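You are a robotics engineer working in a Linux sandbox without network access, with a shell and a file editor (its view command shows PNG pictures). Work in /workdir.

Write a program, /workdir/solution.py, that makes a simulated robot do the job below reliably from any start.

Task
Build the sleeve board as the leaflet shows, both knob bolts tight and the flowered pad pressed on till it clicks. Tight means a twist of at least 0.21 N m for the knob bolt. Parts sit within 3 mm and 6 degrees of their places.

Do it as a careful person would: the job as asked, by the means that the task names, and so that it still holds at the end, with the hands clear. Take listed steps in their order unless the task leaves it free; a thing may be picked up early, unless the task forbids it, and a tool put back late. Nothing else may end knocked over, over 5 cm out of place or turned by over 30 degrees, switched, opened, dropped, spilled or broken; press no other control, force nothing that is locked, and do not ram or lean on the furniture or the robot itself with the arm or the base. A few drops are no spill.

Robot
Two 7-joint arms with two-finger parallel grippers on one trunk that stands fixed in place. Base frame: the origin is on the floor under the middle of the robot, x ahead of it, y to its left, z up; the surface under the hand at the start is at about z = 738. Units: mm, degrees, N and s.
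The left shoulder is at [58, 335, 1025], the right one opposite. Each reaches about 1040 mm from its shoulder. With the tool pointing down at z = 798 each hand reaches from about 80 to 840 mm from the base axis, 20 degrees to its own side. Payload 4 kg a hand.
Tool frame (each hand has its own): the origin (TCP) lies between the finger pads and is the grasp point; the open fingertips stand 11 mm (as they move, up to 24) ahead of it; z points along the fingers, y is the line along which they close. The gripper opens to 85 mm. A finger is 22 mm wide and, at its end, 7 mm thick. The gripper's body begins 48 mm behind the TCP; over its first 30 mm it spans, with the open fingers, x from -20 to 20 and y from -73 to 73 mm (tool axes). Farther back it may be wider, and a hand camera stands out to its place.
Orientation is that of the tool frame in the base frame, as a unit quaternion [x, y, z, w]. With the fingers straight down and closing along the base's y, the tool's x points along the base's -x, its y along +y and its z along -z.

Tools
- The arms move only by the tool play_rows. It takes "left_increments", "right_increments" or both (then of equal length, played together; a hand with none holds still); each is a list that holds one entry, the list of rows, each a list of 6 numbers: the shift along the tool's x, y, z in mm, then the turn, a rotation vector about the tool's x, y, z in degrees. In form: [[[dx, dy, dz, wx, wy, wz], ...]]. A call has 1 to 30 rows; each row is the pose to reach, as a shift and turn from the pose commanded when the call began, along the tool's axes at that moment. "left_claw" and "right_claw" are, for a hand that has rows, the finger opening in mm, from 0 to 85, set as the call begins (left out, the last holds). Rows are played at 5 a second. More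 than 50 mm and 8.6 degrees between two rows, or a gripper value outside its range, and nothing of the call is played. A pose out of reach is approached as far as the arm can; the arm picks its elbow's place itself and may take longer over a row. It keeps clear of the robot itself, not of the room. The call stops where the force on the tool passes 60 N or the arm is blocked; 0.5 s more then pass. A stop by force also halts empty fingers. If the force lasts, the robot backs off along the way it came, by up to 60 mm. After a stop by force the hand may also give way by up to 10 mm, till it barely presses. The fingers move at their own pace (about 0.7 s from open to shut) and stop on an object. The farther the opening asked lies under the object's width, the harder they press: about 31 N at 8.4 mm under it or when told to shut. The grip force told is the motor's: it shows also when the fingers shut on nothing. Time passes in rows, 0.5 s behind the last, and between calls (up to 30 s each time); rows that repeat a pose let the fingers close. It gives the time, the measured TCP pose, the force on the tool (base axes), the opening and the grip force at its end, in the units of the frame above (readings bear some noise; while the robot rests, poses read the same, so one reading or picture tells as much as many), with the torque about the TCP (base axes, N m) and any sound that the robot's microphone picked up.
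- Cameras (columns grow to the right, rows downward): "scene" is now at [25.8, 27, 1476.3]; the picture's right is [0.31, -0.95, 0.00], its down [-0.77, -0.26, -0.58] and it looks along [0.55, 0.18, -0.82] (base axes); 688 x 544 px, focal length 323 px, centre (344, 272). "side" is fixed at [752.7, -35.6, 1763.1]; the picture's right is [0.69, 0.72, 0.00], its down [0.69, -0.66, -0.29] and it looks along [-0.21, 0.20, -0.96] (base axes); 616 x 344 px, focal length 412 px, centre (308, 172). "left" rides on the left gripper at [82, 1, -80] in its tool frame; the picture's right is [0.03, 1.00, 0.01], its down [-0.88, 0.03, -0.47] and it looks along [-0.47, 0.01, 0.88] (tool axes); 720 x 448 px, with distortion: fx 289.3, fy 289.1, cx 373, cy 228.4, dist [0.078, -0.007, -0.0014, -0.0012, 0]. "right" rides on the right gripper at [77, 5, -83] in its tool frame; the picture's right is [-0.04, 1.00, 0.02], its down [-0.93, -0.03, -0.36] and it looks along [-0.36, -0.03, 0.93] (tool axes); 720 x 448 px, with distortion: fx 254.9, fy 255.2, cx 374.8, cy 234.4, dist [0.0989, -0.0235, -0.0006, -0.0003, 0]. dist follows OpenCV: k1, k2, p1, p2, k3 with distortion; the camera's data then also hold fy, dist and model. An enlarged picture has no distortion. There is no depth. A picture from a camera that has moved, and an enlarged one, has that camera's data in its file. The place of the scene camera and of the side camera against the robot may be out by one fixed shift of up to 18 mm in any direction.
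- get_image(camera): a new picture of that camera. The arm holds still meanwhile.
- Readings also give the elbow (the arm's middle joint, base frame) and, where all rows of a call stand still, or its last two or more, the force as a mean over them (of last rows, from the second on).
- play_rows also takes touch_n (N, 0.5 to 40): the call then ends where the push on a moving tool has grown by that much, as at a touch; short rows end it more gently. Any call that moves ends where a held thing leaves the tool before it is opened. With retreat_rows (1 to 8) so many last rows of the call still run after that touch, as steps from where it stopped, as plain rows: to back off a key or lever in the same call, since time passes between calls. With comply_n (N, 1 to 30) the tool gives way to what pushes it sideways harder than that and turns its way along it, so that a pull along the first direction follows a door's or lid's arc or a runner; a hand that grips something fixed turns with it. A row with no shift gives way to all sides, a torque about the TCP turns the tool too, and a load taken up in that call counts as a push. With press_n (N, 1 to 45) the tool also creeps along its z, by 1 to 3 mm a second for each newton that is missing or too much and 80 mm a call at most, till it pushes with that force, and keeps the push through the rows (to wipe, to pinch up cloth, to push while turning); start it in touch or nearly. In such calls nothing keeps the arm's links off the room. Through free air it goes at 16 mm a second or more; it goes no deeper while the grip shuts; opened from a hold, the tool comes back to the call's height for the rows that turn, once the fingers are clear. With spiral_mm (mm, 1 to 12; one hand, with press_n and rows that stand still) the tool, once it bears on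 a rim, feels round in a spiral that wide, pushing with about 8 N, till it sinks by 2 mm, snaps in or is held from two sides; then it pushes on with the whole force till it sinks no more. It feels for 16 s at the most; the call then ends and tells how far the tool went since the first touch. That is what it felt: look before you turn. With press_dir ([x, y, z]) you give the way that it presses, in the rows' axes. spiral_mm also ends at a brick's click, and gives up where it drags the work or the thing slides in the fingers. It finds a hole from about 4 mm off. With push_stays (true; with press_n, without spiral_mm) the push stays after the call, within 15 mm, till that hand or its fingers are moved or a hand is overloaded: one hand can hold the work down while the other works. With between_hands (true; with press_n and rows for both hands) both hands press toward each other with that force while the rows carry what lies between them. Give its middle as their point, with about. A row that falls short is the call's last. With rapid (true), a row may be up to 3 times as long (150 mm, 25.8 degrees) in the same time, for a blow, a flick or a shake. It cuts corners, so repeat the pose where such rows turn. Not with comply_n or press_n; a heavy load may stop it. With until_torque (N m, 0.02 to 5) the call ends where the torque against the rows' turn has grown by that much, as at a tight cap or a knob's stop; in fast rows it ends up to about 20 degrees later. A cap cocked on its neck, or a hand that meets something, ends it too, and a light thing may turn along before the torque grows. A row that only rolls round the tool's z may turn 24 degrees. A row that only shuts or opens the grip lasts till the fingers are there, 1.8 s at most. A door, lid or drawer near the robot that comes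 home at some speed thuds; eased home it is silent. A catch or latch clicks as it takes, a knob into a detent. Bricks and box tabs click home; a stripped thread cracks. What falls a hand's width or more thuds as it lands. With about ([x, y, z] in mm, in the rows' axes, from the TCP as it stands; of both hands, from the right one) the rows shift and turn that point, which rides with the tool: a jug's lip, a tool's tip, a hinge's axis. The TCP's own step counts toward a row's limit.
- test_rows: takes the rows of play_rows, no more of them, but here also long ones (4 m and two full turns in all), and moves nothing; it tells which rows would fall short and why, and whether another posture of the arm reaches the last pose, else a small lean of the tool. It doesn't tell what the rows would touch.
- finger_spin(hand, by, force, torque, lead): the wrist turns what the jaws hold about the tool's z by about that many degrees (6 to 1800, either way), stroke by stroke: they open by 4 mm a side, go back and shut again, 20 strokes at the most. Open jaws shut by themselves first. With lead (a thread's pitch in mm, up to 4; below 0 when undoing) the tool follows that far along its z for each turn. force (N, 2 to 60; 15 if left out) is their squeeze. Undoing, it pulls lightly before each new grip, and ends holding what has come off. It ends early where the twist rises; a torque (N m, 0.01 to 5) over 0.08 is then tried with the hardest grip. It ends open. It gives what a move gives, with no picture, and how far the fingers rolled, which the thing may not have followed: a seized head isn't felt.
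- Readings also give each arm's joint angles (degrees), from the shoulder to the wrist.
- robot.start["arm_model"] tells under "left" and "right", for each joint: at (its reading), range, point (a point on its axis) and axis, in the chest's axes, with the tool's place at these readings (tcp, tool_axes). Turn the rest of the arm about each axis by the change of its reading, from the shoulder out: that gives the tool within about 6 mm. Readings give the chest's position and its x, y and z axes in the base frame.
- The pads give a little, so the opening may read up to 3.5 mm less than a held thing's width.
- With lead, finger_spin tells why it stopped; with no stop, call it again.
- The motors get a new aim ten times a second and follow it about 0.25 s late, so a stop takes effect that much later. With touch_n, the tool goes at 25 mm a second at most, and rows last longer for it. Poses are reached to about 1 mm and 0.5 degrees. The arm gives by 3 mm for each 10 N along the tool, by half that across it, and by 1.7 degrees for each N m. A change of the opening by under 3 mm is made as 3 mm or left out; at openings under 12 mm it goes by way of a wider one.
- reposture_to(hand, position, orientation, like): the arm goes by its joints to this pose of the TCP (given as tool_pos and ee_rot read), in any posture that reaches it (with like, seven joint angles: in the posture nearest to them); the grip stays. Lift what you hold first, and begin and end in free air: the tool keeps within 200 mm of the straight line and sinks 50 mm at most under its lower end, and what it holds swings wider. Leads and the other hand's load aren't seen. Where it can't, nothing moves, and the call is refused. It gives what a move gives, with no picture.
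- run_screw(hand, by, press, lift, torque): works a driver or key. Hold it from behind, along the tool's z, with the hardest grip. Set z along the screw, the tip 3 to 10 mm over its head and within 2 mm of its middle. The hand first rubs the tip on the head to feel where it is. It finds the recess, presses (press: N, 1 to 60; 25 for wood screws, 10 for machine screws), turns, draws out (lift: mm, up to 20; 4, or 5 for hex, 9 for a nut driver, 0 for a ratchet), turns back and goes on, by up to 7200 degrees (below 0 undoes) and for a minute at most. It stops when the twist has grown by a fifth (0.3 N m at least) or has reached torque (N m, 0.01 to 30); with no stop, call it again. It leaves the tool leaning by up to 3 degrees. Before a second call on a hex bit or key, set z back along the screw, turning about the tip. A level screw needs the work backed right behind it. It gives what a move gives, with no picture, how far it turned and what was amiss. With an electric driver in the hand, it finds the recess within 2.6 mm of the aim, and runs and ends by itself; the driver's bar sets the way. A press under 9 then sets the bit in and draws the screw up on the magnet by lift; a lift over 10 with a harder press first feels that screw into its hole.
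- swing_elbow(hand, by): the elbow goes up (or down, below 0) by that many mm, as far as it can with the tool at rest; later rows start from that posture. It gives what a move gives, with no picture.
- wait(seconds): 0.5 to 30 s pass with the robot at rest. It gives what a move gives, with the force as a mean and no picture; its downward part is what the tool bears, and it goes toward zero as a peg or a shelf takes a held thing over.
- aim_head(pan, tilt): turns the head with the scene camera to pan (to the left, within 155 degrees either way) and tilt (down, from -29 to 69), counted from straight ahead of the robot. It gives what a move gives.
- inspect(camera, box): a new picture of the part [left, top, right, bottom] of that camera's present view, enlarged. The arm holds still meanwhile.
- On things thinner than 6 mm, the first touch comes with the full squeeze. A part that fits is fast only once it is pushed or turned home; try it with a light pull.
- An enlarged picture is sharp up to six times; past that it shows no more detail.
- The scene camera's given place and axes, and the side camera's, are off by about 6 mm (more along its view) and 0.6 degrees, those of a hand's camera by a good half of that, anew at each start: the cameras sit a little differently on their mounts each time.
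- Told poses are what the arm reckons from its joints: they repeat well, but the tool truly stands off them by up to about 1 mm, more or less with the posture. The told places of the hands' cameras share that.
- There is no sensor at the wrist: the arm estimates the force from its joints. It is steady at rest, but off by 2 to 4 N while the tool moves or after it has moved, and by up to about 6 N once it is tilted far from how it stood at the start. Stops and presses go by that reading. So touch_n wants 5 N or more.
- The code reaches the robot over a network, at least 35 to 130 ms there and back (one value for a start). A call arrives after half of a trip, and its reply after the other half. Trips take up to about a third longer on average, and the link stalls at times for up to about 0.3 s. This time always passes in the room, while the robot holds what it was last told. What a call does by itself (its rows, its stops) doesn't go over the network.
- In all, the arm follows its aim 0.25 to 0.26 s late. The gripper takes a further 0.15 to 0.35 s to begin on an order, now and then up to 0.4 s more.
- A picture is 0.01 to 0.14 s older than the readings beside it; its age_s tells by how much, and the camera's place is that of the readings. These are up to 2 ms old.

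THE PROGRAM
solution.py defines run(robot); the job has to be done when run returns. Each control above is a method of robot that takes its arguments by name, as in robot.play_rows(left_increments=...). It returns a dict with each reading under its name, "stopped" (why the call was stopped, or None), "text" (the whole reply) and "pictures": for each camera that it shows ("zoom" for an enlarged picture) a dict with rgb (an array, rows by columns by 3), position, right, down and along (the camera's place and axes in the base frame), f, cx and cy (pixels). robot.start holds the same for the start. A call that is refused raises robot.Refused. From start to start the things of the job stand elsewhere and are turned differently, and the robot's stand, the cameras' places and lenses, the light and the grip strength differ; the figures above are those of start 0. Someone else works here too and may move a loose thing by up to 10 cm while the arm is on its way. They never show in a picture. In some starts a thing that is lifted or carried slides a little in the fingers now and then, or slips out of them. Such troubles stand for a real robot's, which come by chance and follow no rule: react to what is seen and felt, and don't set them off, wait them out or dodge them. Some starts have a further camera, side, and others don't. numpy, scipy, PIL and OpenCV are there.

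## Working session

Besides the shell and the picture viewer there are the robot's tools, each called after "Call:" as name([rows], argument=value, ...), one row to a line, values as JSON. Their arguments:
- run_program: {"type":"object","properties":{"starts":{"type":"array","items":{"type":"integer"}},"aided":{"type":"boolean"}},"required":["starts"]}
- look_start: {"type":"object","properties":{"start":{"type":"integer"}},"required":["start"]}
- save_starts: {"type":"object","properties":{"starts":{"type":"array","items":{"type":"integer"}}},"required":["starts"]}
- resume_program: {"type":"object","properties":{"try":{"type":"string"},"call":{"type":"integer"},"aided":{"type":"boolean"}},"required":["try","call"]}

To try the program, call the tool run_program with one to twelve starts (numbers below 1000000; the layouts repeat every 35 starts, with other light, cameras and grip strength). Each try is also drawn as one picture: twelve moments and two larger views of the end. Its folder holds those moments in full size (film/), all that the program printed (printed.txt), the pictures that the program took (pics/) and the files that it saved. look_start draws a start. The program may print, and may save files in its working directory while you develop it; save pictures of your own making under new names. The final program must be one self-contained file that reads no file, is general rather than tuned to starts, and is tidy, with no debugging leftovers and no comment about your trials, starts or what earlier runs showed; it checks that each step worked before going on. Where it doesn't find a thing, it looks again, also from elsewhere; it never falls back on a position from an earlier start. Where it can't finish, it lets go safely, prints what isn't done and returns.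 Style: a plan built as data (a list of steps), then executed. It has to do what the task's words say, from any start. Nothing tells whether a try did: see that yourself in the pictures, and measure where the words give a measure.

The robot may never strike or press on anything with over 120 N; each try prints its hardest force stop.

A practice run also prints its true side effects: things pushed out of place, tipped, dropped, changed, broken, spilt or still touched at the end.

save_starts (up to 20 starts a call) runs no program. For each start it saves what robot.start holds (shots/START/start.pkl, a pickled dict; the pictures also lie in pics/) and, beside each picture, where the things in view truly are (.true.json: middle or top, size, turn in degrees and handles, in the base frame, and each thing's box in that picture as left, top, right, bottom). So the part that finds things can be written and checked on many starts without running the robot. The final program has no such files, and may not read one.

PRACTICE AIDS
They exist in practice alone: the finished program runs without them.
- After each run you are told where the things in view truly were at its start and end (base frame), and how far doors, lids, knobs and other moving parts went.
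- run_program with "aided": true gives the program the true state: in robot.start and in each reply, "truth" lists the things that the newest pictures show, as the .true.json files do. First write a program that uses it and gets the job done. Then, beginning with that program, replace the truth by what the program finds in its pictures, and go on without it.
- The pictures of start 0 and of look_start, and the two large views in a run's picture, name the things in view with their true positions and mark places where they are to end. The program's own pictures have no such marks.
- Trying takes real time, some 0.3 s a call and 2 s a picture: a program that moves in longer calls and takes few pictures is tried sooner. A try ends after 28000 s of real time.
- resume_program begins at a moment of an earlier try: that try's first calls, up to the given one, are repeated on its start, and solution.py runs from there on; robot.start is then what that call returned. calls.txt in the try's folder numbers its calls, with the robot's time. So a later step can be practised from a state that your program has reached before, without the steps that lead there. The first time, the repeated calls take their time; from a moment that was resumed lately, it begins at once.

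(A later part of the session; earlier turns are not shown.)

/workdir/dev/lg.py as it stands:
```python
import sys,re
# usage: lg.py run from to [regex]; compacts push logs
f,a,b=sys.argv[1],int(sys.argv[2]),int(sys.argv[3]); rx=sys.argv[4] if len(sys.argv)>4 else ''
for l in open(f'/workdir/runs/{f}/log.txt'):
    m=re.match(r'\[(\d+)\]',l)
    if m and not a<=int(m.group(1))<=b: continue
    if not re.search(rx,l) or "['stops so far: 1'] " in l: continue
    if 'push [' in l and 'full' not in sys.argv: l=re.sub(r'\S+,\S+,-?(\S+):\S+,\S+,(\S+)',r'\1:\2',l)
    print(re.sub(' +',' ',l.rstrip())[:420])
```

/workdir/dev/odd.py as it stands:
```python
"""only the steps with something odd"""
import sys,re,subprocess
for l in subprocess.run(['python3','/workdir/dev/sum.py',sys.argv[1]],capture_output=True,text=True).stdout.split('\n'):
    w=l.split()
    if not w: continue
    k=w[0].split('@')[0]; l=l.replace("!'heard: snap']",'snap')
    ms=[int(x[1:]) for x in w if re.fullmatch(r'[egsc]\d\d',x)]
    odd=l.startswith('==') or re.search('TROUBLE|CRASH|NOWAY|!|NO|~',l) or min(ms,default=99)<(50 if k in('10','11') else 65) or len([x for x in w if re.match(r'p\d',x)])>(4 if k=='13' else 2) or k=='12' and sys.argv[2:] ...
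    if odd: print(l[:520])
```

Call:
run_program(starts=[251,252,258,262,265,267,268,270,271,274,276,277])

```text
start 251: the program ran to its end; ended at 1552 s after 863 calls; force stops 0; side effects: none; picture: runs/064_start251/film.png
truly, at the start (base frame, mm): base plank middle [561.0, 132.0, 749.0], turned -82.0 degrees; riser block middle [690.0, 503.0, 768.0], turned 33.0 degrees; tapered board middle [693.0, 197.0, 752.0], turned -84.0 degrees; dowel middle [656.0, -33.0, 759.0], turned -151.0 degrees; dowel middle [791.0, 47.0, 759.0], turned 139.0 degrees; dowel middle [578.0, 80.0, 776.0], turned 8.0 degrees; dowel middle [750.0, -244.0, 759.0], turned -95.0 degrees; washer middle [658.0, -108.0, 781.0], turned -99.0 degrees; washer middle [669.0, -172.0, 781.0], turned -100.0 degrees; flowered pad middle [403.0, 399.0, 749.0], turned 91.0 degrees; knob bolt middle [472.0, -115.0, 750.0], turned -116.0 degrees; knob bolt middle [651.0, 60.0, 750.0], turned -167.0 degrees; hardware stand middle [664.0, -140.0, 763.0], turned -80.0 degrees
truly, at the end (base frame, mm): base plank middle [561.0, 132.0, 749.0], turned -81.0 degrees; riser block middle [549.0, 208.0, 785.0], turned -81.0 degrees; tapered board middle [562.0, 132.0, 824.0], turned -81.0 degrees; dowel middle [558.0, 155.0, 763.0], turned -150.0 degrees; dowel middle [558.0, 155.0, 806.0], turned 143.0 degrees; dowel middle [544.0, 242.0, 763.0], turned 10.0 degrees; dowel middle [544.0, 242.0, 806.0], turned -90.0 degrees; washer middle [540.0, 269.0, 829.0], turned -104.0 degrees; washer middle [548.0, 215.0, 829.0], turned 27.0 degrees; flowered pad middle [570.0, 77.0, 836.0], turned -81.0 degrees; knob bolt middle [539.0, 269.0, 796.0], turned 3.0 degrees;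 knob bolt middle [548.0, 214.0, 796.0], turned -5.0 degrees
The sleeve board is built.

start 252: the program ran to its end; ended at 1573 s after 926 calls; force stops 0; side effects: none; picture: runs/064_start252/film.png
truly, at the start (base frame, mm): base plank middle [449.0, 155.0, 747.0], turned 89.0 degrees; riser block middle [335.0, 457.0, 767.0], turned -134.0 degrees; tapered board middle [552.0, 226.0, 750.0], turned -94.0 degrees; dowel middle [307.0, -227.0, 757.0], turned 81.0 degrees; dowel middle [548.0, -118.0, 757.0], turned -107.0 degrees; dowel middle [459.0, 3.0, 774.0], turned 48.0 degrees; dowel middle [322.0, 55.0, 757.0], turned -168.0 degrees; washer middle [413.0, -151.0, 779.0], turned -100.0 degrees; washer middle [410.0, -216.0, 779.0], turned 86.0 degrees; flowered pad middle [270.0, 237.0, 747.0], turned 79.0 degrees; knob bolt middle [300.0, -24.0, 748.0], turned -126.0 degrees; knob bolt middle [543.0, -245.0, 748.0], turned -119.0 degrees; leaflet middle [725.0, 15.0, 870.0], turned -92.0 degrees; hardware stand middle [411.0, -183.0, 761.0], turned -93.0 degrees
truly, at the end (base frame, mm): base plank middle [446.0, 154.0, 747.0], turned 88.0 degrees; riser block middle [443.0, 77.0, 783.0], turned 88.0 degrees; tapered board middle [445.0, 154.0, 823.0], turned 89.0 degrees; dowel middle [445.0, 131.0, 805.0], turned 79.0 degrees; dowel middle [445.0, 130.0, 761.0], turned -108.0 degrees; dowel middle [442.0, 42.0, 761.0], turned 44.0 degrees; dowel middle [442.0, 42.0, 805.0], turned -168.0 degrees; washer middle [442.0, 14.0, 828.0], turned -108.0 degrees; washer middle [443.0, 70.0, 828.0], turned 77.0 degrees; flowered pad middle [447.0, 210.0, 835.0], turned 89.0 degrees; knob bolt middle [441.0, 14.0, 794.0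], turned -131.0 degrees; knob bolt middle [443.0, 70.0, 794.0], turned 145.0 degrees
put the second knob bolt in: the bolt slipped out of the fingers
put the second knob bolt in: the bolt slipped out of the fingers
The sleeve board is built.

start 258: the program ran to its end; ended at 1774 s after 1067 calls; force stops 0; side effects: none; picture: runs/064_start258/film.png
truly, at the start (base frame, mm): base plank middle [503.0, 54.0, 741.0], turned -99.0 degrees; riser block middle [586.0, 346.0, 762.0], turned 175.0 degrees; tapered board middle [654.0, -22.0, 744.0], turned -102.0 degrees; dowel middle [429.0, -393.0, 752.0], turned -106.0 degrees; dowel middle [488.0, -60.0, 769.0], turned -164.0 degrees; dowel middle [299.0, -229.0, 752.0], turned 4.0 degrees; dowel middle [306.0, -94.0, 752.0], turned -134.0 degrees; washer middle [411.0, -248.0, 775.0], turned 82.0 degrees; washer middle [406.0, -316.0, 775.0], turned 66.0 degrees; flowered pad middle [364.0, 201.0, 741.0], turned 85.0 degrees; knob bolt middle [362.0, 17.0, 742.0], turned -180.0 degrees; knob bolt middle [359.0, -97.0, 742.0], turned -111.0 degrees; hardware stand middle [408.0, -282.0, 756.0], turned -95.0 degrees; leaflet middle [864.0, 71.0, 872.0], turned -97.0 degrees
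truly, at the end (base frame, mm): base plank middle [504.0, 55.0, 741.0], turned -99.0 degrees; riser block middle [517.0, 134.0, 779.0], turned -99.0 degrees; tapered board middle [505.0, 55.0, 819.0], turned -98.0 degrees; dowel middle [522.0, 169.0, 756.0], turned -169.0 degrees; washer middle [527.0, 198.0, 825.0], turned 94.0 degrees; washer middle [517.0, 141.0, 825.0], turned 67.0 degrees; flowered pad middle [497.0, -3.0, 832.0], turned -99.0 degrees; knob bolt middle [517.0, 141.0, 790.0], turned -180.0 degrees; knob bolt middle [526.0, 198.0, 790.0], turned -50.0 degrees
set the board on the dowels: the board slipped out of the fingers
set the board on the dowels: the board slipped out of the fingers
lay the first washer on its hole: the washer is not in its place
The sleeve board is built.

start 262: the program ran to its end; ended at 1625 s after 925 calls; force stops 0; side effects: none; picture: runs/064_start262/film.png
truly, at the start (base frame, mm): base plank middle [652.0, 139.0, 748.0], turned -87.0 degrees; riser block middle [670.0, 387.0, 769.0], turned 177.0 degrees; tapered board middle [762.0, 150.0, 751.0], turned -94.0 degrees; dowel middle [714.0, 73.0, 756.0], turned -49.0 degrees; dowel middle [532.0, -29.0, 759.0], turned -83.0 degrees; dowel middle [590.0, -69.0, 759.0], turned 118.0 degrees; dowel middle [794.0, -118.0, 759.0], turned 111.0 degrees; washer middle [641.0, -160.0, 782.0], turned 94.0 degrees; washer middle [652.0, -228.0, 782.0], turned -70.0 degrees; flowered pad middle [531.0, 90.0, 748.0], turned -76.0 degrees; knob bolt middle [736.0, -246.0, 749.0], turned 147.0 degrees; knob bolt middle [705.0, -363.0, 749.0], turned 65.0 degrees; hardware stand middle [646.0, -194.0, 763.0], turned -81.0 degrees
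truly, at the end (base frame, mm): base plank middle [652.0, 140.0, 748.0], turned -87.0 degrees; riser block middle [647.0, 221.0, 787.0], turned -87.0 degrees; tapered board middle [653.0, 139.0, 828.0], turned -86.0 degrees; dowel middle [646.0, 258.0, 763.0], turned -8.0 degrees; dowel middle [651.0, 164.0, 763.0], turned -82.0 degrees; dowel middle [645.0, 257.0, 809.0], turned 111.0 degrees; dowel middle [651.0, 164.0, 809.0], turned 112.0 degrees; washer middle [644.0, 287.0, 833.0], turned 104.0 degrees; washer middle [647.0, 229.0, 833.0], turned -67.0 degrees; flowered pad middle [657.0, 80.0, 841.0], turned -87.0 degrees; knob bolt middle [647.0, 228.0, 798.0], turned -177.0 degrees; knob bolt middle [644.0, 287.0, 798.0], turned -176.0 degrees
The sleeve board is built.

start 265: the program ran to its end; ended at 1535 s after 854 calls; force stops 0; side effects: none; picture: runs/064_start265/film.png
truly, at the start (base frame, mm): base plank middle [750.0, 180.0, 741.0], turned -96.0 degrees; riser block middle [904.0, 458.0, 761.0], turned -22.0 degrees; tapered board middle [875.0, 153.0, 744.0], turned 99.0 degrees; dowel middle [541.0, 69.0, 752.0], turned 10.0 degrees; dowel middle [687.0, -78.0, 752.0], turned 21.0 degrees; dowel middle [620.0, 255.0, 769.0], turned 134.0 degrees; dowel middle [657.0, -272.0, 752.0], turned 17.0 degrees; washer middle [703.0, -155.0, 774.0], turned -96.0 degrees; washer middle [693.0, -221.0, 774.0], turned 82.0 degrees; flowered pad middle [635.0, 263.0, 741.0], turned -88.0 degrees; knob bolt middle [563.0, -107.0, 742.0], turned -151.0 degrees; knob bolt middle [876.0, -208.0, 742.0], turned -34.0 degrees; hardware stand middle [698.0, -188.0, 756.0], turned -98.0 degrees
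truly, at the end (base frame, mm): base plank middle [750.0, 179.0, 741.0], turned -95.0 degrees; riser block middle [758.0, 257.0, 778.0], turned -96.0 degrees; tapered board middle [749.0, 179.0, 818.0], turned -96.0 degrees; dowel middle [752.0, 202.0, 756.0], turned -77.0 degrees; dowel middle [761.0, 292.0, 800.0], turned 13.0 degrees; dowel middle [761.0, 292.0, 756.0], turned 152.0 degrees; dowel middle [752.0, 203.0, 800.0], turned 43.0 degrees; washer middle [764.0, 321.0, 823.0], turned -98.0 degrees; washer middle [758.0, 264.0, 823.0], turned 81.0 degrees; flowered pad middle [743.0, 122.0, 831.0], turned -96.0 degrees; knob bolt middle [763.0, 321.0, 790.0], turned -84.0 degrees; knob bolt middle [758.0, 264.0, 790.0], turned 28.0 degrees
set the riser on the dowels: the riser is not where it was seen
The sleeve board is built.

start 267: the program ran to its end; ended at 1489 s after 854 calls; force stops 0; side effects: none; picture: runs/064_start267/film.png
truly, at the start (base frame, mm): base plank middle [420.0, 186.0, 755.0], turned -87.0 degrees; riser block middle [315.0, 508.0, 775.0], turned 33.0 degrees; tapered board middle [586.0, 285.0, 758.0], turned -72.0 degrees; dowel middle [401.0, 92.0, 783.0], turned -28.0 degrees; dowel middle [373.0, 193.0, 783.0], turned -72.0 degrees; dowel middle [520.0, -269.0, 766.0], turned -170.0 degrees; dowel middle [412.0, -44.0, 766.0], turned -158.0 degrees; washer middle [483.0, -129.0, 788.0], turned 115.0 degrees; washer middle [489.0, -197.0, 788.0], turned 75.0 degrees; flowered pad middle [312.0, -43.0, 755.0], turned -82.0 degrees; knob bolt middle [507.0, -45.0, 756.0], turned -72.0 degrees; knob bolt middle [376.0, -226.0, 756.0], turned -120.0 degrees; hardware stand middle [486.0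, -163.0, 769.0], turned -85.0 degrees; leaflet middle [793.0, 117.0, 871.0], turned -76.0 degrees
truly, at the end (base frame, mm): base plank middle [420.0, 184.0, 755.0], turned -86.0 degrees; riser block middle [416.0, 263.0, 793.0], turned -87.0 degrees; tapered board middle [421.0, 183.0, 833.0], turned -87.0 degrees; dowel middle [419.0, 208.0, 769.0], turned -39.0 degrees; dowel middle [413.0, 300.0, 769.0], turned -72.0 degrees; dowel middle [419.0, 207.0, 815.0], turned -116.0 degrees; dowel middle [413.0, 299.0, 815.0], turned -161.0 degrees; washer middle [411.0, 329.0, 838.0], turned 116.0 degrees; washer middle [415.0, 270.0, 838.0], turned 80.0 degrees; flowered pad middle [424.0, 126.0, 846.0], turned -87.0 degrees; knob bolt middle [415.0, 270.0, 804.0], turned 103.0 degrees; knob bolt middle [411.0, 328.0, 804.0], turned 65.0 degrees
set the riser on the dowels: the riser slipped out of the fingers
The sleeve board is built.

start 268: the program ran to its end; ended at 1586 s after 871 calls; force stops 0; side effects: none; picture: runs/064_start268/film.png
truly, at the start (base frame, mm): base plank middle [487.0, 236.0, 755.0], turned -86.0 degrees; riser block middle [498.0, 536.0, 775.0], turned -138.0 degrees; tapered board middle [622.0, 245.0, 757.0], turned 85.0 degrees; dowel middle [404.0, -31.0, 765.0], turned -41.0 degrees; dowel middle [516.0, 2.0, 765.0], turned -161.0 degrees; dowel middle [400.0, -62.0, 765.0], turned 146.0 degrees; dowel middle [622.0, -105.0, 765.0], turned 20.0 degrees; washer middle [505.0, -103.0, 788.0], turned -99.0 degrees; washer middle [508.0, -170.0, 788.0], turned 104.0 degrees; flowered pad middle [346.0, 221.0, 755.0], turned -86.0 degrees; knob bolt middle [625.0, 11.0, 755.0], turned -163.0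 degrees; knob bolt middle [727.0, -74.0, 755.0], turned 144.0 degrees; hardware stand middle [506.0, -136.0, 769.0], turned -88.0 degrees; leaflet middle [820.0, 249.0, 869.0], turned -94.0 degrees
truly, at the end (base frame, mm): base plank middle [487.0, 237.0, 755.0], turned -86.0 degrees; riser block middle [480.0, 317.0, 792.0], turned -86.0 degrees; tapered board middle [486.0, 237.0, 833.0], turned -87.0 degrees; dowel middle [478.0, 352.0, 814.0], turned -43.0 degrees; dowel middle [479.0, 352.0, 769.0], turned -160.0 degrees; dowel middle [484.0, 261.0, 814.0], turned 19.0 degrees; washer middle [477.0, 381.0, 838.0], turned -94.0 degrees; washer middle [481.0, 323.0, 838.0], turned 119.0 degrees; flowered pad middle [489.0, 179.0, 845.0], turned -87.0 degrees; knob bolt middle [476.0, 381.0, 804.0], turned 52.0 degrees; knob bolt middle [481.0, 323.0, 804.0], turned -39.0 degrees
press the pad on till it clicks: the fingers missed the pad
The sleeve board is built.

start 270: the program ran to its end; ended at 1331 s after 741 calls; force stops 0; side effects: none; picture: runs/064_start270/film.png
truly, at the start (base frame, mm): base plank middle [490.0, 180.0, 755.0], turned -72.0 degrees; riser block middle [437.0, 422.0, 775.0], turned 35.0 degrees; tapered board middle [397.0, 74.0, 758.0], turned -75.0 degrees; dowel middle [473.0, 212.0, 783.0], turned 56.0 degrees; dowel middle [679.0, -35.0, 765.0], turned 174.0 degrees; dowel middle [550.0, -45.0, 765.0], turned 143.0 degrees; dowel middle [691.0, -197.0, 765.0], turned -99.0 degrees; washer middle [549.0, -129.0, 788.0], turned -119.0 degrees; washer middle [533.0, -196.0, 788.0], turned 94.0 degrees; flowered pad middle [650.0, 234.0, 755.0], turned 100.0 degrees; knob bolt middle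 [404.0, -134.0, 755.0], turned -92.0 degrees; knob bolt middle [670.0, -278.0, 755.0], turned -79.0 degrees; hardware stand middle [541.0, -162.0, 769.0], turned -103.0 degrees; leaflet middle [853.0, 237.0, 887.0], turned -77.0 degrees
truly, at the end (base frame, mm): base plank middle [487.0, 181.0, 755.0], turned -71.0 degrees; riser block middle [460.0, 256.0, 793.0], turned -71.0 degrees; tapered board middle [486.0, 180.0, 834.0], turned -71.0 degrees; dowel middle [448.0, 291.0, 769.0], turned 64.0 degrees; dowel middle [448.0, 291.0, 815.0], turned 179.0 degrees; dowel middle [479.0, 203.0, 769.0], turned 154.0 degrees; dowel middle [478.0, 203.0, 815.0], turned -68.0 degrees; washer middle [439.0, 319.0, 839.0], turned -119.0 degrees; washer middle [458.0, 263.0, 839.0], turned 103.0 degrees; flowered pad middle [505.0, 125.0, 846.0], turned -71.0 degrees; knob bolt middle [439.0, 319.0, 804.0], turned 11.0 degrees; knob bolt middle [458.0, 264.0, 804.0], turned -115.0 degrees
The sleeve board is built.

start 271: the program ran to its end; ended at 1527 s after 848 calls; force stops 0; side effects: none; picture: runs/064_start271/film.png
truly, at the start (base frame, mm): base plank middle [501.0, 100.0, 745.0], turned -105.0 degrees; riser block middle [515.0, 400.0, 765.0], turned 48.0 degrees; tapered board middle [697.0, 128.0, 748.0], turned -97.0 degrees; dowel middle [568.0, -248.0, 756.0], turned 19.0 degrees; dowel middle [465.0, -71.0, 773.0], turned 128.0 degrees; dowel middle [540.0, -314.0, 756.0], turned 145.0 degrees; dowel middle [556.0, -275.0, 756.0], turned -146.0 degrees; washer middle [417.0, -223.0, 778.0], turned 94.0 degrees; washer middle [410.0, -289.0, 778.0], turned -92.0 degrees; flowered pad middle [367.0, 63.0, 745.0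], turned 82.0 degrees; knob bolt middle [625.0, 41.0, 753.0], turned -173.0 degrees; knob bolt middle [440.0, -139.0, 746.0], turned 169.0 degrees; hardware stand middle [414.0, -256.0, 760.0], turned -96.0 degrees
truly, at the end (base frame, mm): base plank middle [499.0, 100.0, 745.0], turned -105.0 degrees; riser block middle [519.0, 178.0, 783.0], turned -105.0 degrees; tapered board middle [499.0, 101.0, 823.0], turned -105.0 degrees; dowel middle [505.0, 124.0, 805.0], turned 31.0 degrees; dowel middle [529.0, 212.0, 760.0], turned 119.0 degrees; dowel middle [505.0, 124.0, 760.0], turned 175.0 degrees; dowel middle [529.0, 212.0, 805.0], turned -35.0 degrees; washer middle [536.0, 240.0, 828.0], turned 95.0 degrees; washer middle [521.0, 184.0, 828.0], turned -89.0 degrees; flowered pad middle [483.0, 45.0, 836.0], turned -105.0 degrees; knob bolt middle [536.0, 240.0, 794.0], turned -95.0 degrees; knob bolt middle [521.0, 184.0, 794.0], turned 107.0 degrees
The sleeve board is built.

start 274: the program ran to its end; ended at 1619 s after 905 calls; force stops 0; side effects: none; picture: runs/064_start274/film.png
truly, at the start (base frame, mm): base plank middle [620.0, 149.0, 743.0], turned -84.0 degrees; riser block middle [601.0, 495.0, 763.0], turned -118.0 degrees; tapered board middle [816.0, 245.0, 746.0], turned -98.0 degrees; dowel middle [680.0, 8.0, 771.0], turned -49.0 degrees; dowel middle [634.0, 127.0, 771.0], turned 73.0 degrees; dowel middle [801.0, -183.0, 753.0], turned 137.0 degrees; dowel middle [513.0, -164.0, 753.0], turned -84.0 degrees; washer middle [669.0, -124.0, 776.0], turned -91.0 degrees; washer middle [659.0, -191.0, 776.0], turned -121.0 degrees; flowered pad middle [517.0, 55.0, 743.0], turned -86.0 degrees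; knob bolt middle [899.0, -61.0, 744.0], turned -106.0 degrees; knob bolt middle [737.0, -334.0, 743.0], turned 137.0 degrees; hardware stand middle [664.0, -157.0, 757.0], turned -98.0 degrees
truly, at the end (base frame, mm): base plank middle [630.0, 142.0, 743.0], turned -87.0 degrees; riser block middle [626.0, 222.0, 780.0], turned -87.0 degrees; tapered board middle [631.0, 141.0, 821.0], turned -87.0 degrees; dowel middle [629.0, 166.0, 757.0], turned -44.0 degrees; dowel middle [624.0, 257.0, 757.0], turned 75.0 degrees; dowel middle [629.0, 166.0, 802.0], turned 165.0 degrees; dowel middle [624.0, 257.0, 802.0], turned -83.0 degrees; washer middle [622.0, 286.0, 826.0], turned -98.0 degrees; washer middle [626.0, 229.0, 826.0], turned -121.0 degrees; flowered pad middle [634.0, 84.0, 833.0], turned -87.0 degrees; knob bolt middle [625.0, 229.0, 792.0], turned 50.0 degrees; knob bolt middle [622.0, 287.0, 792.0], turned -59.0 degrees
tighten both knob bolts: the work is not where it was seen
The sleeve board is built.

start 276: the program ran to its end; ended at 1354 s after 763 calls; force stops 0; side effects: none; picture: runs/064_start276/film.png
truly, at the start (base frame, mm): base plank middle [459.0, 131.0, 745.0], turned -83.0 degrees; riser block middle [484.0, 443.0, 766.0], turned -49.0 degrees; tapered board middle [624.0, 92.0, 748.0], turned 86.0 degrees; dowel middle [464.0, -121.0, 756.0], turned -106.0 degrees; dowel middle [497.0, 36.0, 773.0], turned 124.0 degrees; dowel middle [471.0, -45.0, 773.0], turned 13.0 degrees; dowel middle [463.0, 4.0, 773.0], turned 128.0 degrees; washer middle [454.0, -201.0, 779.0], turned -96.0 degrees; washer middle [460.0, -269.0, 779.0], turned -93.0 degrees; flowered pad middle [295.0, 135.0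, 745.0], turned -86.0 degrees; knob bolt middle [628.0, -165.0, 746.0], turned -103.0 degrees; knob bolt middle [333.0, -173.0, 746.0], turned -115.0 degrees; hardware stand middle [457.0, -235.0, 760.0], turned -85.0 degrees; leaflet middle [775.0, 208.0, 873.0], turned -90.0 degrees
truly, at the end (base frame, mm): base plank middle [455.0, 136.0, 745.0], turned -82.0 degrees; riser block middle [444.0, 216.0, 783.0], turned -81.0 degrees; tapered board middle [457.0, 137.0, 824.0], turned -81.0 degrees; dowel middle [453.0, 161.0, 805.0], turned -126.0 degrees; dowel middle [438.0, 252.0, 760.0], turned 118.0 degrees; dowel middle [439.0, 252.0, 805.0], turned 15.0 degrees; dowel middle [452.0, 161.0, 760.0], turned 139.0 degrees; washer middle [435.0, 280.0, 829.0], turned -113.0 degrees; washer middle [443.0, 223.0, 829.0], turned -83.0 degrees; flowered pad middle [466.0, 79.0, 836.0], turned -81.0 degrees; knob bolt middle [443.0, 222.0, 794.0], turned 94.0 degrees; knob bolt middle [434.0, 280.0, 794.0], turned -170.0 degrees
The sleeve board is built.

start 277: the program ran to its end; ended at 1661 s after 987 calls; force stops 0; side effects: none; picture: runs/064_start277/film.png
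truly, at the start (base frame, mm): base plank middle [444.0, 137.0, 744.0], turned -83.0 degrees; riser block middle [607.0, 406.0, 764.0], turned -172.0 degrees; tapered board middle [566.0, 100.0, 747.0], turned -92.0 degrees; dowel middle [507.0, -301.0, 755.0], turned 78.0 degrees; dowel middle [484.0, 148.0, 772.0], turned -17.0 degrees; dowel middle [262.0, -20.0, 755.0], turned 116.0 degrees; dowel middle [396.0, -84.0, 755.0], turned -19.0 degrees; washer middle [416.0, -173.0, 777.0], turned 96.0 degrees; washer middle [399.0, -237.0, 777.0], turned 92.0 degrees; flowered pad middle [292.0, 183.0, 744.0], turned -93.0 degrees; knob bolt middle [260.0, -215.0, 745.0], turned 131.0 degrees; knob bolt middle [561.0, -143.0, 745.0], turned 104.0 degrees; hardware stand middle [407.0, -205.0, 759.0], turned -105.0 degrees; leaflet middle [792.0, 101.0, 862.0], turned -99.0 degrees
truly, at the end (base frame, mm): base plank middle [442.0, 140.0, 744.0], turned -83.0 degrees; riser block middle [432.0, 219.0, 782.0], turned -83.0 degrees; tapered board middle [442.0, 140.0, 822.0], turned -83.0 degrees; dowel middle [428.0, 255.0, 804.0], turned 18.0 degrees; dowel middle [428.0, 254.0, 759.0], turned -38.0 degrees; dowel middle [439.0, 164.0, 759.0], turned -14.0 degrees; washer middle [424.0, 281.0, 827.0], turned 96.0 degrees; washer middle [431.0, 225.0, 827.0], turned 42.0 degrees; flowered pad middle [450.0, 84.0, 834.0], turned -83.0 degrees; knob bolt middle [431.0, 225.0, 793.0], turned -82.0 degrees; knob bolt middle [424.0, 282.0, 793.0], turned -57.0 degrees
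set the riser on the dowels: the riser is not where it was seen
lay the second washer on its hole: the washer slipped out of the fingers
The sleeve board is built.
```

```bash
cd /workdir; grep -h TROUBLE runs/064_start{274,268,258}/log.txt; python3 dev/odd.py 064 2>&1 | cut -c1-200 | head -60
```

```text
[744] TROUBLE the work is not where it was seen | tighten screw_down measure_seated follow_work 50.4 43.5
[760] TROUBLE the fingers missed the pad | snap_on bring fetch pick 50.0 59.7
[397] TROUBLE the board slipped out of the fingers | press_in bring travel play 40.0 85.0
[440] TROUBLE the board slipped out of the fingers | press_in bring travel play 22.0 85.0
[575] TROUBLE the washer is not in its place | bring confirm_seated 36.4 85.0
== 064_start251
10@532 ! ['right hand out of reach, approached as far as the arm  e83 bolR0.5/40 g68 g64 p4/4:1N p74/74:2N s95 1.8,5.8
11@592 e62 ~bolL1.5/17 e87 bolL0.1/40 g83 g82 p4/4:0N p73/73:1N s93 0.7,5.8
12@680 s93 1.2,5.8 spin1030 s95 1.5,3.0 spin1030 s98 1.0,0.4 spin270! s90 0.5,-0.2 spin27T spin60 s95 1.1,-0.3 s96 1.2,5.8 spin980 s89 0.9,3.3 spin1030 s95 0.8,0.7 spin359T spin60 s90 1.2,-0.2
== 064_start252
10@497 e91 ~bolL0.1/10 e94 bolL0.2/40 g85 g85 p5/5:1N p74/74:2N s87 1.9,5.8
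11@568 e83 ~bolR0.2/20 e86 bolR0.2/40 !'heard: thud', 'stopped in row 15 (right hand): the held  [592]TROUBLE the bolt slipped out of the fingers | bring travel play 42.0 0.0 stock[] 0 s90 0.3,-0.2
11@621 ! ['left hand out of reach, approached as far as the arm c e91 ~bolL0.2/45 e49 bolR0.5/30 !'heard: thud', 'stopped in row 12 (right hand): the held  [648]TROUBLE the bolt slipped out of the fin
== 064_start258
5@262 ! ['left hand out of reach, approached as far as the arm c e98 dowL0.1/0 g92 g82 p12/12:3N s95 0.6,5.6 p9/14:36N =-0.6
6@323 ! ['left hand out of reach, approached as far as the arm c e97 dowL0.2/0 g92 g88 p12/11:9N s85 0.6,16.6 p20/25:36N =-0.5
7@386 e99 e99 boaL0.5/15 !'stopped in row 6 (left hand): the held thing left the to [397]TROUBLE the board slipped out of the fingers | press_in bring travel play 40.0 85.0 stock[] 0 s99 0.4,-0.3 s97 
7@428 e99 e99 boaL0.4/0 !'stopped in row 3 (left hand): the held thing left the to [440]TROUBLE the board slipped out of the fingers | press_in bring travel play 22.0 85.0 stock[] 0 s96 0.4,-0.3 s97 0
8@535 e92 wasL0.1/0 g92 g91 p2/3:8N s94 NO3.5,-0.0 s95 NO3.5,-0.0 [575]TROUBLE the washer is not in its place | bring confirm_seated 36.4 85.0 stock[] 0
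11@732 e68 ~bolR0.3/0 e60 bolR0.1/40 g77 g75 p4/6:11N p2/80:9N p3/81:12N p2/80:14N p3/79:9N g76 (d2) g75 p5/5:0N p77/77:3N s94 0.6,5.9
== 064_start262
1@55 stock['dowel', 'bolt'] 4 e22 e94 stock['bolt'] 1 e19 stock['bolt'] 0 stock['bolt'] 2 e11 e19 stock['bolt'] 4 e79
10@622 e46 bolR0.6/40 g68 (d2) g75 p4/4:1N p77/78:1N s86 2.0,4.8
11@685 e49 bolR0.2/40 g71 g68 p5/5:1N p79/78:1N s90 1.7,4.8
== 064_start265
4@184 e27 e27 [188]TROUBLE the riser is not where it was seen | press_in bring fetch lay_aside pick examine 60.9 85.0 stock[] 0 s94 0.2,0.1 s88 0.6,0.1
5@286 e99 dowL0.2/15 g91 g95 p10/10:1N s98 0.6,8.2 !'stopped in row 2 (left hand): the arm was blocked; the c p12/17:44N =-0.7
6@351 e99 ~dowR0.6/0 e98 dowL0.1/15 g81 g96 p12/12:1N s99 0.1,-0.3 p3/8:22N =-0.7
7@419 e99 e99 ~boaL3.8/30 e99 e99 boaL1.3/15 g99 g99 p16/16:2N s96 0.0,-0.1 p3/9:20N =-0.1
13@755 e88 e88 padL1.3/15 g84 g78 p8/8:8N s84 0.8,1.2 snap !'stopped in row 2 (left hand): the arm was blocked; the c p5/11:37N =-0.2 p5/11:24N =-0.0 p5/11:22N =0.1
== 064_start267
4@185 e98 e98 risL0.2/0 !'stopped in row 4 (left hand): the held thing left the to [196]TROUBLE the riser slipped out of the fingers | press_in bring travel play 26.5 85.0 stock[] 0 s89 0.7,-0.1 s88 0
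10@533 ! ['right hand out of reach, approached as far as the arm  e80 bolR0.6/30 g73 (d4) g76 p4/3:-1N p77/77:1N s87 0.3,6.1
11@599 e76 ~bolR0.7/20 e72 bolL0.1/50 g83 g86 p5/4:1N p78/76:2N s88 2.1,6.2
== 064_start268
10@499 e72 ~bolR0.3/10 e76 bolL0.1/50 g74 g69 p5/4:1N p76/76:2N s89 1.3,6.7
11@582 e76 ~bolR0.2/30 e54 bolL0.1/50 g84 (d3) g83 p4/4:0N p77/77:2N s88 1.8,6.8
13@750 e95 e95 [760]TROUBLE the fingers missed the pad | snap_on bring fetch pick 50.0 59.7 stock[] 0
== 064_start270
== 064_start271
7@368 e83 ~bolR0.4/10 e99 e99 boaL0.4/0 g96 g99 p16/17:3N s92 0.0,-0.2 p3/8:22N =-0.7
10@511 e78 ~bolL0.1/10 e83 bolR0.1/40 g77 (d2) g75 p4/4:0N p76/76:2N s88 0.8,5.6
11@596 e72 ~bolR0.9/17 e71 bolL0.1/40 g79 g73 p5/4:2N p76/75:2N s82 1.2,5.7
== 064_start274
7@375 e99 e99 ~boaL3.3/15 e98 e98 boaL0.4/0 g99 g98 p15/16:5N s94 0.0,-0.1 p3/9:22N =-0.5
10@511 e67 ~bolR0.3/20 e74 bolL0.7/30 g82 g80 p5/5:-1N p76/76:0N s95 1.3,4.8
11@590 e67 ~bolR0.8/50 e74 bolR0.6/30 g83 g81 p3/4:1N p77/77:2N s94 1.3,4.9
12@668 s90 1.4,4.9 spin1030 s89 1.5,1.8 spin879T spin60 s92 0.4,-0.6 s87 0.5,4.5 spin830 s94 0.4,2.4 spin1020 s89 1.2,-0.2 spin301! [744]TROUBLE the work is not where it was seen | tighten screw_down 
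== 064_start276
== 064_start277
4@179 e12 e12 [183]TROUBLE the riser is not where it was seen | press_in bring fetch pick examine 59.7 85.0 stock[] 0 s94 0.2,-0.1 s93 0.6,-0.0
9@509 e90 wasL0.0/0 !'heard: thud', 'stopped in row 5 (left hand): the held th [519]TROUBLE the washer slipped out of the fingers | bring travel play 0.0 85.0 stock[] 0 s93 0.1,-0.0
10@585 e74 ~bolR0.2/0 e68 bolR0.2/40 g70 g77 p5/4:0N p75/75:1N s88 1.3,5.2
11@664 e65 ~bolL0.9/0 e60 bolL0.1/40 g74 g73 p4/5:-1N p74/76:8N s80 0.6,10.6
13@831 e98 e98 padR0.6/0 g92 g91 p2/8:13N p2/7:14N p0/5:14N p2/7:11N g91 g91 p10/10:8N s93 1.9,1.6 snap p5/10:38N =-0.6 p5/11:18N =-0.4 p4/10:23N =-0.5
```

```bash
cd /workdir; python3 dev/lg.py 064_start274 725 830 | grep -v " rod " | cut -c1-420; echo; python3 dev/lg.py 064_start251 700 730 | cut -c1-420; echo; python3 dev/lg.py 064_start268 750 800 | grep -v " rod "| cut -c1-220; echo;  python3 dev/lg.py 064_start258 535 576 | cut -c1-220; echo; python3 dev/lg.py 064_start258 755 850 | cut -c1-160; grep -h "finger_spin" runs/0[3-6]*/log.txt | grep -o "stopped[^']*" | cut -c1-110 | sed 's/[0-9.]\+/N/g' | sort | uniq -c
```

```text
[728] ! finger_spin ['fingers rolled: 1020.0', 'strokes: 6']
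[733] measure_seated bolt[611.7 237.9 792.1] y168.3 t0.5 m0.89 0.97 0.84
[733] seated True [-0.93 0.81 -0.21]
[740] ! finger_spin ['fingers rolled: 301.0', 'strokes: 4', 'stopped: the grip shut on nothing']
[744] TROUBLE the work is not where it was seen | tighten screw_down measure_seated follow_work 50.4 43.5
[744] RECOVER
[771] stock stand[ 665. -155.7 754.3] y-97.8 t0.2 pad[517.6 55.6 743.3] y-85.5 t0.1 | lacking [] 0
[771] STEP 12 tighten both knob bolts cpu 123
[780] measure_seated bolt[623.1 287.2 792.1] y125.7 t0.2 m0.92 1.00 0.89
[780] seated True [-0.96 0.19 -0.22]
[786] ! finger_spin ['fingers rolled: 26.0', 'strokes: 2', 'stopped: the twist at the wrist rose to the torque asked for']
[787] ! finger_spin ['fingers rolled: 60.0', 'strokes: 1']
[791] measure_seated bolt[623.2 287.6 791.9] y174.3 t0.3 m0.92 0.93 0.91
[791] seated True [-0.82 0.47 -0.34]
[795] measure_seated bolt[625.5 229.9 792. ] y-144.0 t0.2 m0.98 1.00 0.97 0.00
[795] seated True [-1.03 -0.18 -0.31]
[804] ! finger_spin ['fingers rolled: 31.0', 'strokes: 2', 'stopped: the twist at the wrist rose to the torque asked for']
[805] ! finger_spin ['fingers rolled: 60.0', 'strokes: 1']
[810] measure_seated bolt[625.3 230.2 792. ] y-147.8 t0.3 m0.89 1.00 0.80 0.00
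[810] seated True [-0.78 0.36 -0.25]
[812] STEP 13 press the pad on till it clicks cpu 130
[817] locate pad[517.7 54.5 743.4] y-85.5 t0.1 m0.94 0.98 0.97 0.87
[817] locate pad[517.7 54.5 743.4] y-85.5 t0.1 m0.94 0.98 0.97 0.87
[822] picked pad left cost 0.3 lean 0 open 53.2 of 51.9 F 33.4
[827] measure_grip pad[633.3 85.9 863. ] y-86.4 t2.5 m0.94 0.95 1.00 0.89
[827] grip change [-0.53 0.2 0.03] [ 2.35 -0.11 -0.13] plank [ 0.03 -0.93 0. ] open 53.2

[701] ! finger_spin ['fingers rolled: 1030.0', 'strokes: 6']
[706] measure_seated bolt[539.6 268.2 796. ] y152.1 t0.3 m0.98 1.00 0.97
[706] seated True [0.95 0.29 0.37]
[714] ! finger_spin ['fingers rolled: 270.0', 'strokes: 3', 'stopped: it turns too hard, or the strokes slip, at about 0.37 N m']
[719] measure_seated bolt[539.2 268.4 795.4] y-163.1 t0.2 m0.90 0.94 0.89
[719] seated True [ 0.44 0.21 -0.22]
[728] ! finger_spin ['fingers rolled: 27.0', 'strokes: 2', 'stopped: the twist at the wrist rose to the torque asked for']
[729] ! finger_spin ['fingers rolled: 60.0', 'strokes: 1']

[750] STEP 13 press the pad on till it clicks cpu 125
[756] locate pad[345.8 220.1 755.1] y-86.1 t0.1 m0.95 0.97 0.91 0.97
[756] locate pad[345.8 220.1 755.1] y-86.1 t0.1 m0.95 0.97 0.91 0.97
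[760] TROUBLE the fingers missed the pad | snap_on bring fetch pick 50.0 59.7
[760] RECOVER
[784] stock stand[ 506.5 -136.4 766.3] y-87.6 t0.2 pad[351.3 157. 755.1] y-85.6 t0.0 | lacking [] 0
[784] STEP 13 press the pad on till it clicks cpu 130
[788] locate pad[351.2 156.9 755.1] y-85.6 t0.0 m0.98 1.00 0.97 0.99
[788] locate pad[351.2 156.9 755.1] y-85.6 t0.0 m0.98 1.00 0.97 0.99
[793] picked pad left cost 0.5 lean 0 open 53.2 of 51.9 F 31.5
[798] measure_grip pad[488.5 179.3 875.4] y-86.6 t2.7 m0.92 0.96 0.93 0.87
[798] grip change [-0.73 -0.76 -0.7 ] [-2.73 0.11 -0.14] plank [ 0.01 -0.65 0. ] open 53.2

[535] pressed 0.0
[535] STEP 8 lay the first washer on its hole cpu 111
[539] locate washer[ 411.8 -249.1 774.2] y-2.3 t0.0 m0.92 0.79 0.94 0.92
[544] picked washer left cost 0.1 lean 0 open 22.7 of 23.2 F 33.7
[550] measure_grip washer[525.6 197.2 851.2] y-2.0 t0.2 m0.92 0.64 0.99 0.89
[550] grip change [ 0.38 -0.02 -0.63] [-0.02 0.08 -0.1 ] plank [ 0.09 -0.74 0. ] open 22.7
[554] measure_grip washer[526.1 197.2 835.8] y-2.1 t0.4 m0.91 0.67 0.98 0.87
[554] grip change [-0.49 0.31 0.49] [-0. -0.24 0.07] plank [-0.05 0.13 -0. ] open 22.7
[567] push [3.33 5. ] [ 0.2 -2.1 0.5] 0.9:0 1.6:2 1.7:4 1.8:8 1.7:4
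[572] measure_seated washer[523.8 196.9 824.5] y-2.0 t0.0 m0.94 0.85 0.96 0.96
[572] seated False [ 0.12 -3.48 -0.03]
[575] measure_seated washer[523.7 197. 824.5] y-1.7 t0.0 m0.95 0.89 0.95 0.98
[575] seated False [ 0.1 -3.48 -0.04]
[575] TROUBLE the washer is not in its place | bring confirm_seated 36.4 85.0
[575] RECOVER

[757] picked bolt right cost 0.1 lean 40 open 28.8 of 28.0 F 33.7
[763] measure_grip bolt[518.5 140.3 901.2] y48.1 t0.2 m0.77 0.81 0.79 0.71
[763] grip change [ 0.51 -1.04 -0.19] [ -99.92 0.43 -109.46] plank [ 0.5 -0.1 -0. ] open 28.8
[767] measure_grip bolt[521. 139.5 884.9] y48.2 t0.3 m0.75 0.73 0.82 0.68
[767] grip change [-0.01 0.44 -0.54] [-0.17 0.01 -0.15] plank [ 0.02 -0.23 0. ] open 28.8
[782] push [6.14 9. ] [2.3 1.2 1.4] 2.1:2 3.3:1 3.6:2 3.6:6 3.7:9 3.7:11 3.9:6
[798] push [80.07 9. ] [ 0.2 1. -1.9] 1.1:-2 1.6:2 1.6:6 1.4:9 1.4:4
[811] push [81.19 9. ] [-0.3 0.2 0. ] 2.4:1 2.6:3 2.6:6 2.6:9 2.7:12 2.6:6
[823] push [80.37 9. ] [0.7 0.6 1.8] 1.4:1 1.8:2 1.8:4 1.8:8 1.9:11 2.1:14 2.1:6
[840] push [79.08 9. ] [-0.9 0. -1.3] 0.9:-0 2.6:-0 3.2:3 3.2:6 3.3:9 3.2:4
[847] measure_grip bolt[520.9 139.1 887. ] y48.2 t2.4 m0.76 0.77 0.82 0.69
[847] grip change [ 2.22 0.45 -1.64] [-0.34 1.99 0.47] plank [0.01 0.33 0. ] open 28.8
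      4 stopped: it turns too hard, or the strokes slip, at about N N m
      1 stopped: the grip shut on nothing
    186 stopped: the twist at the wrist rose to the torque asked for
```

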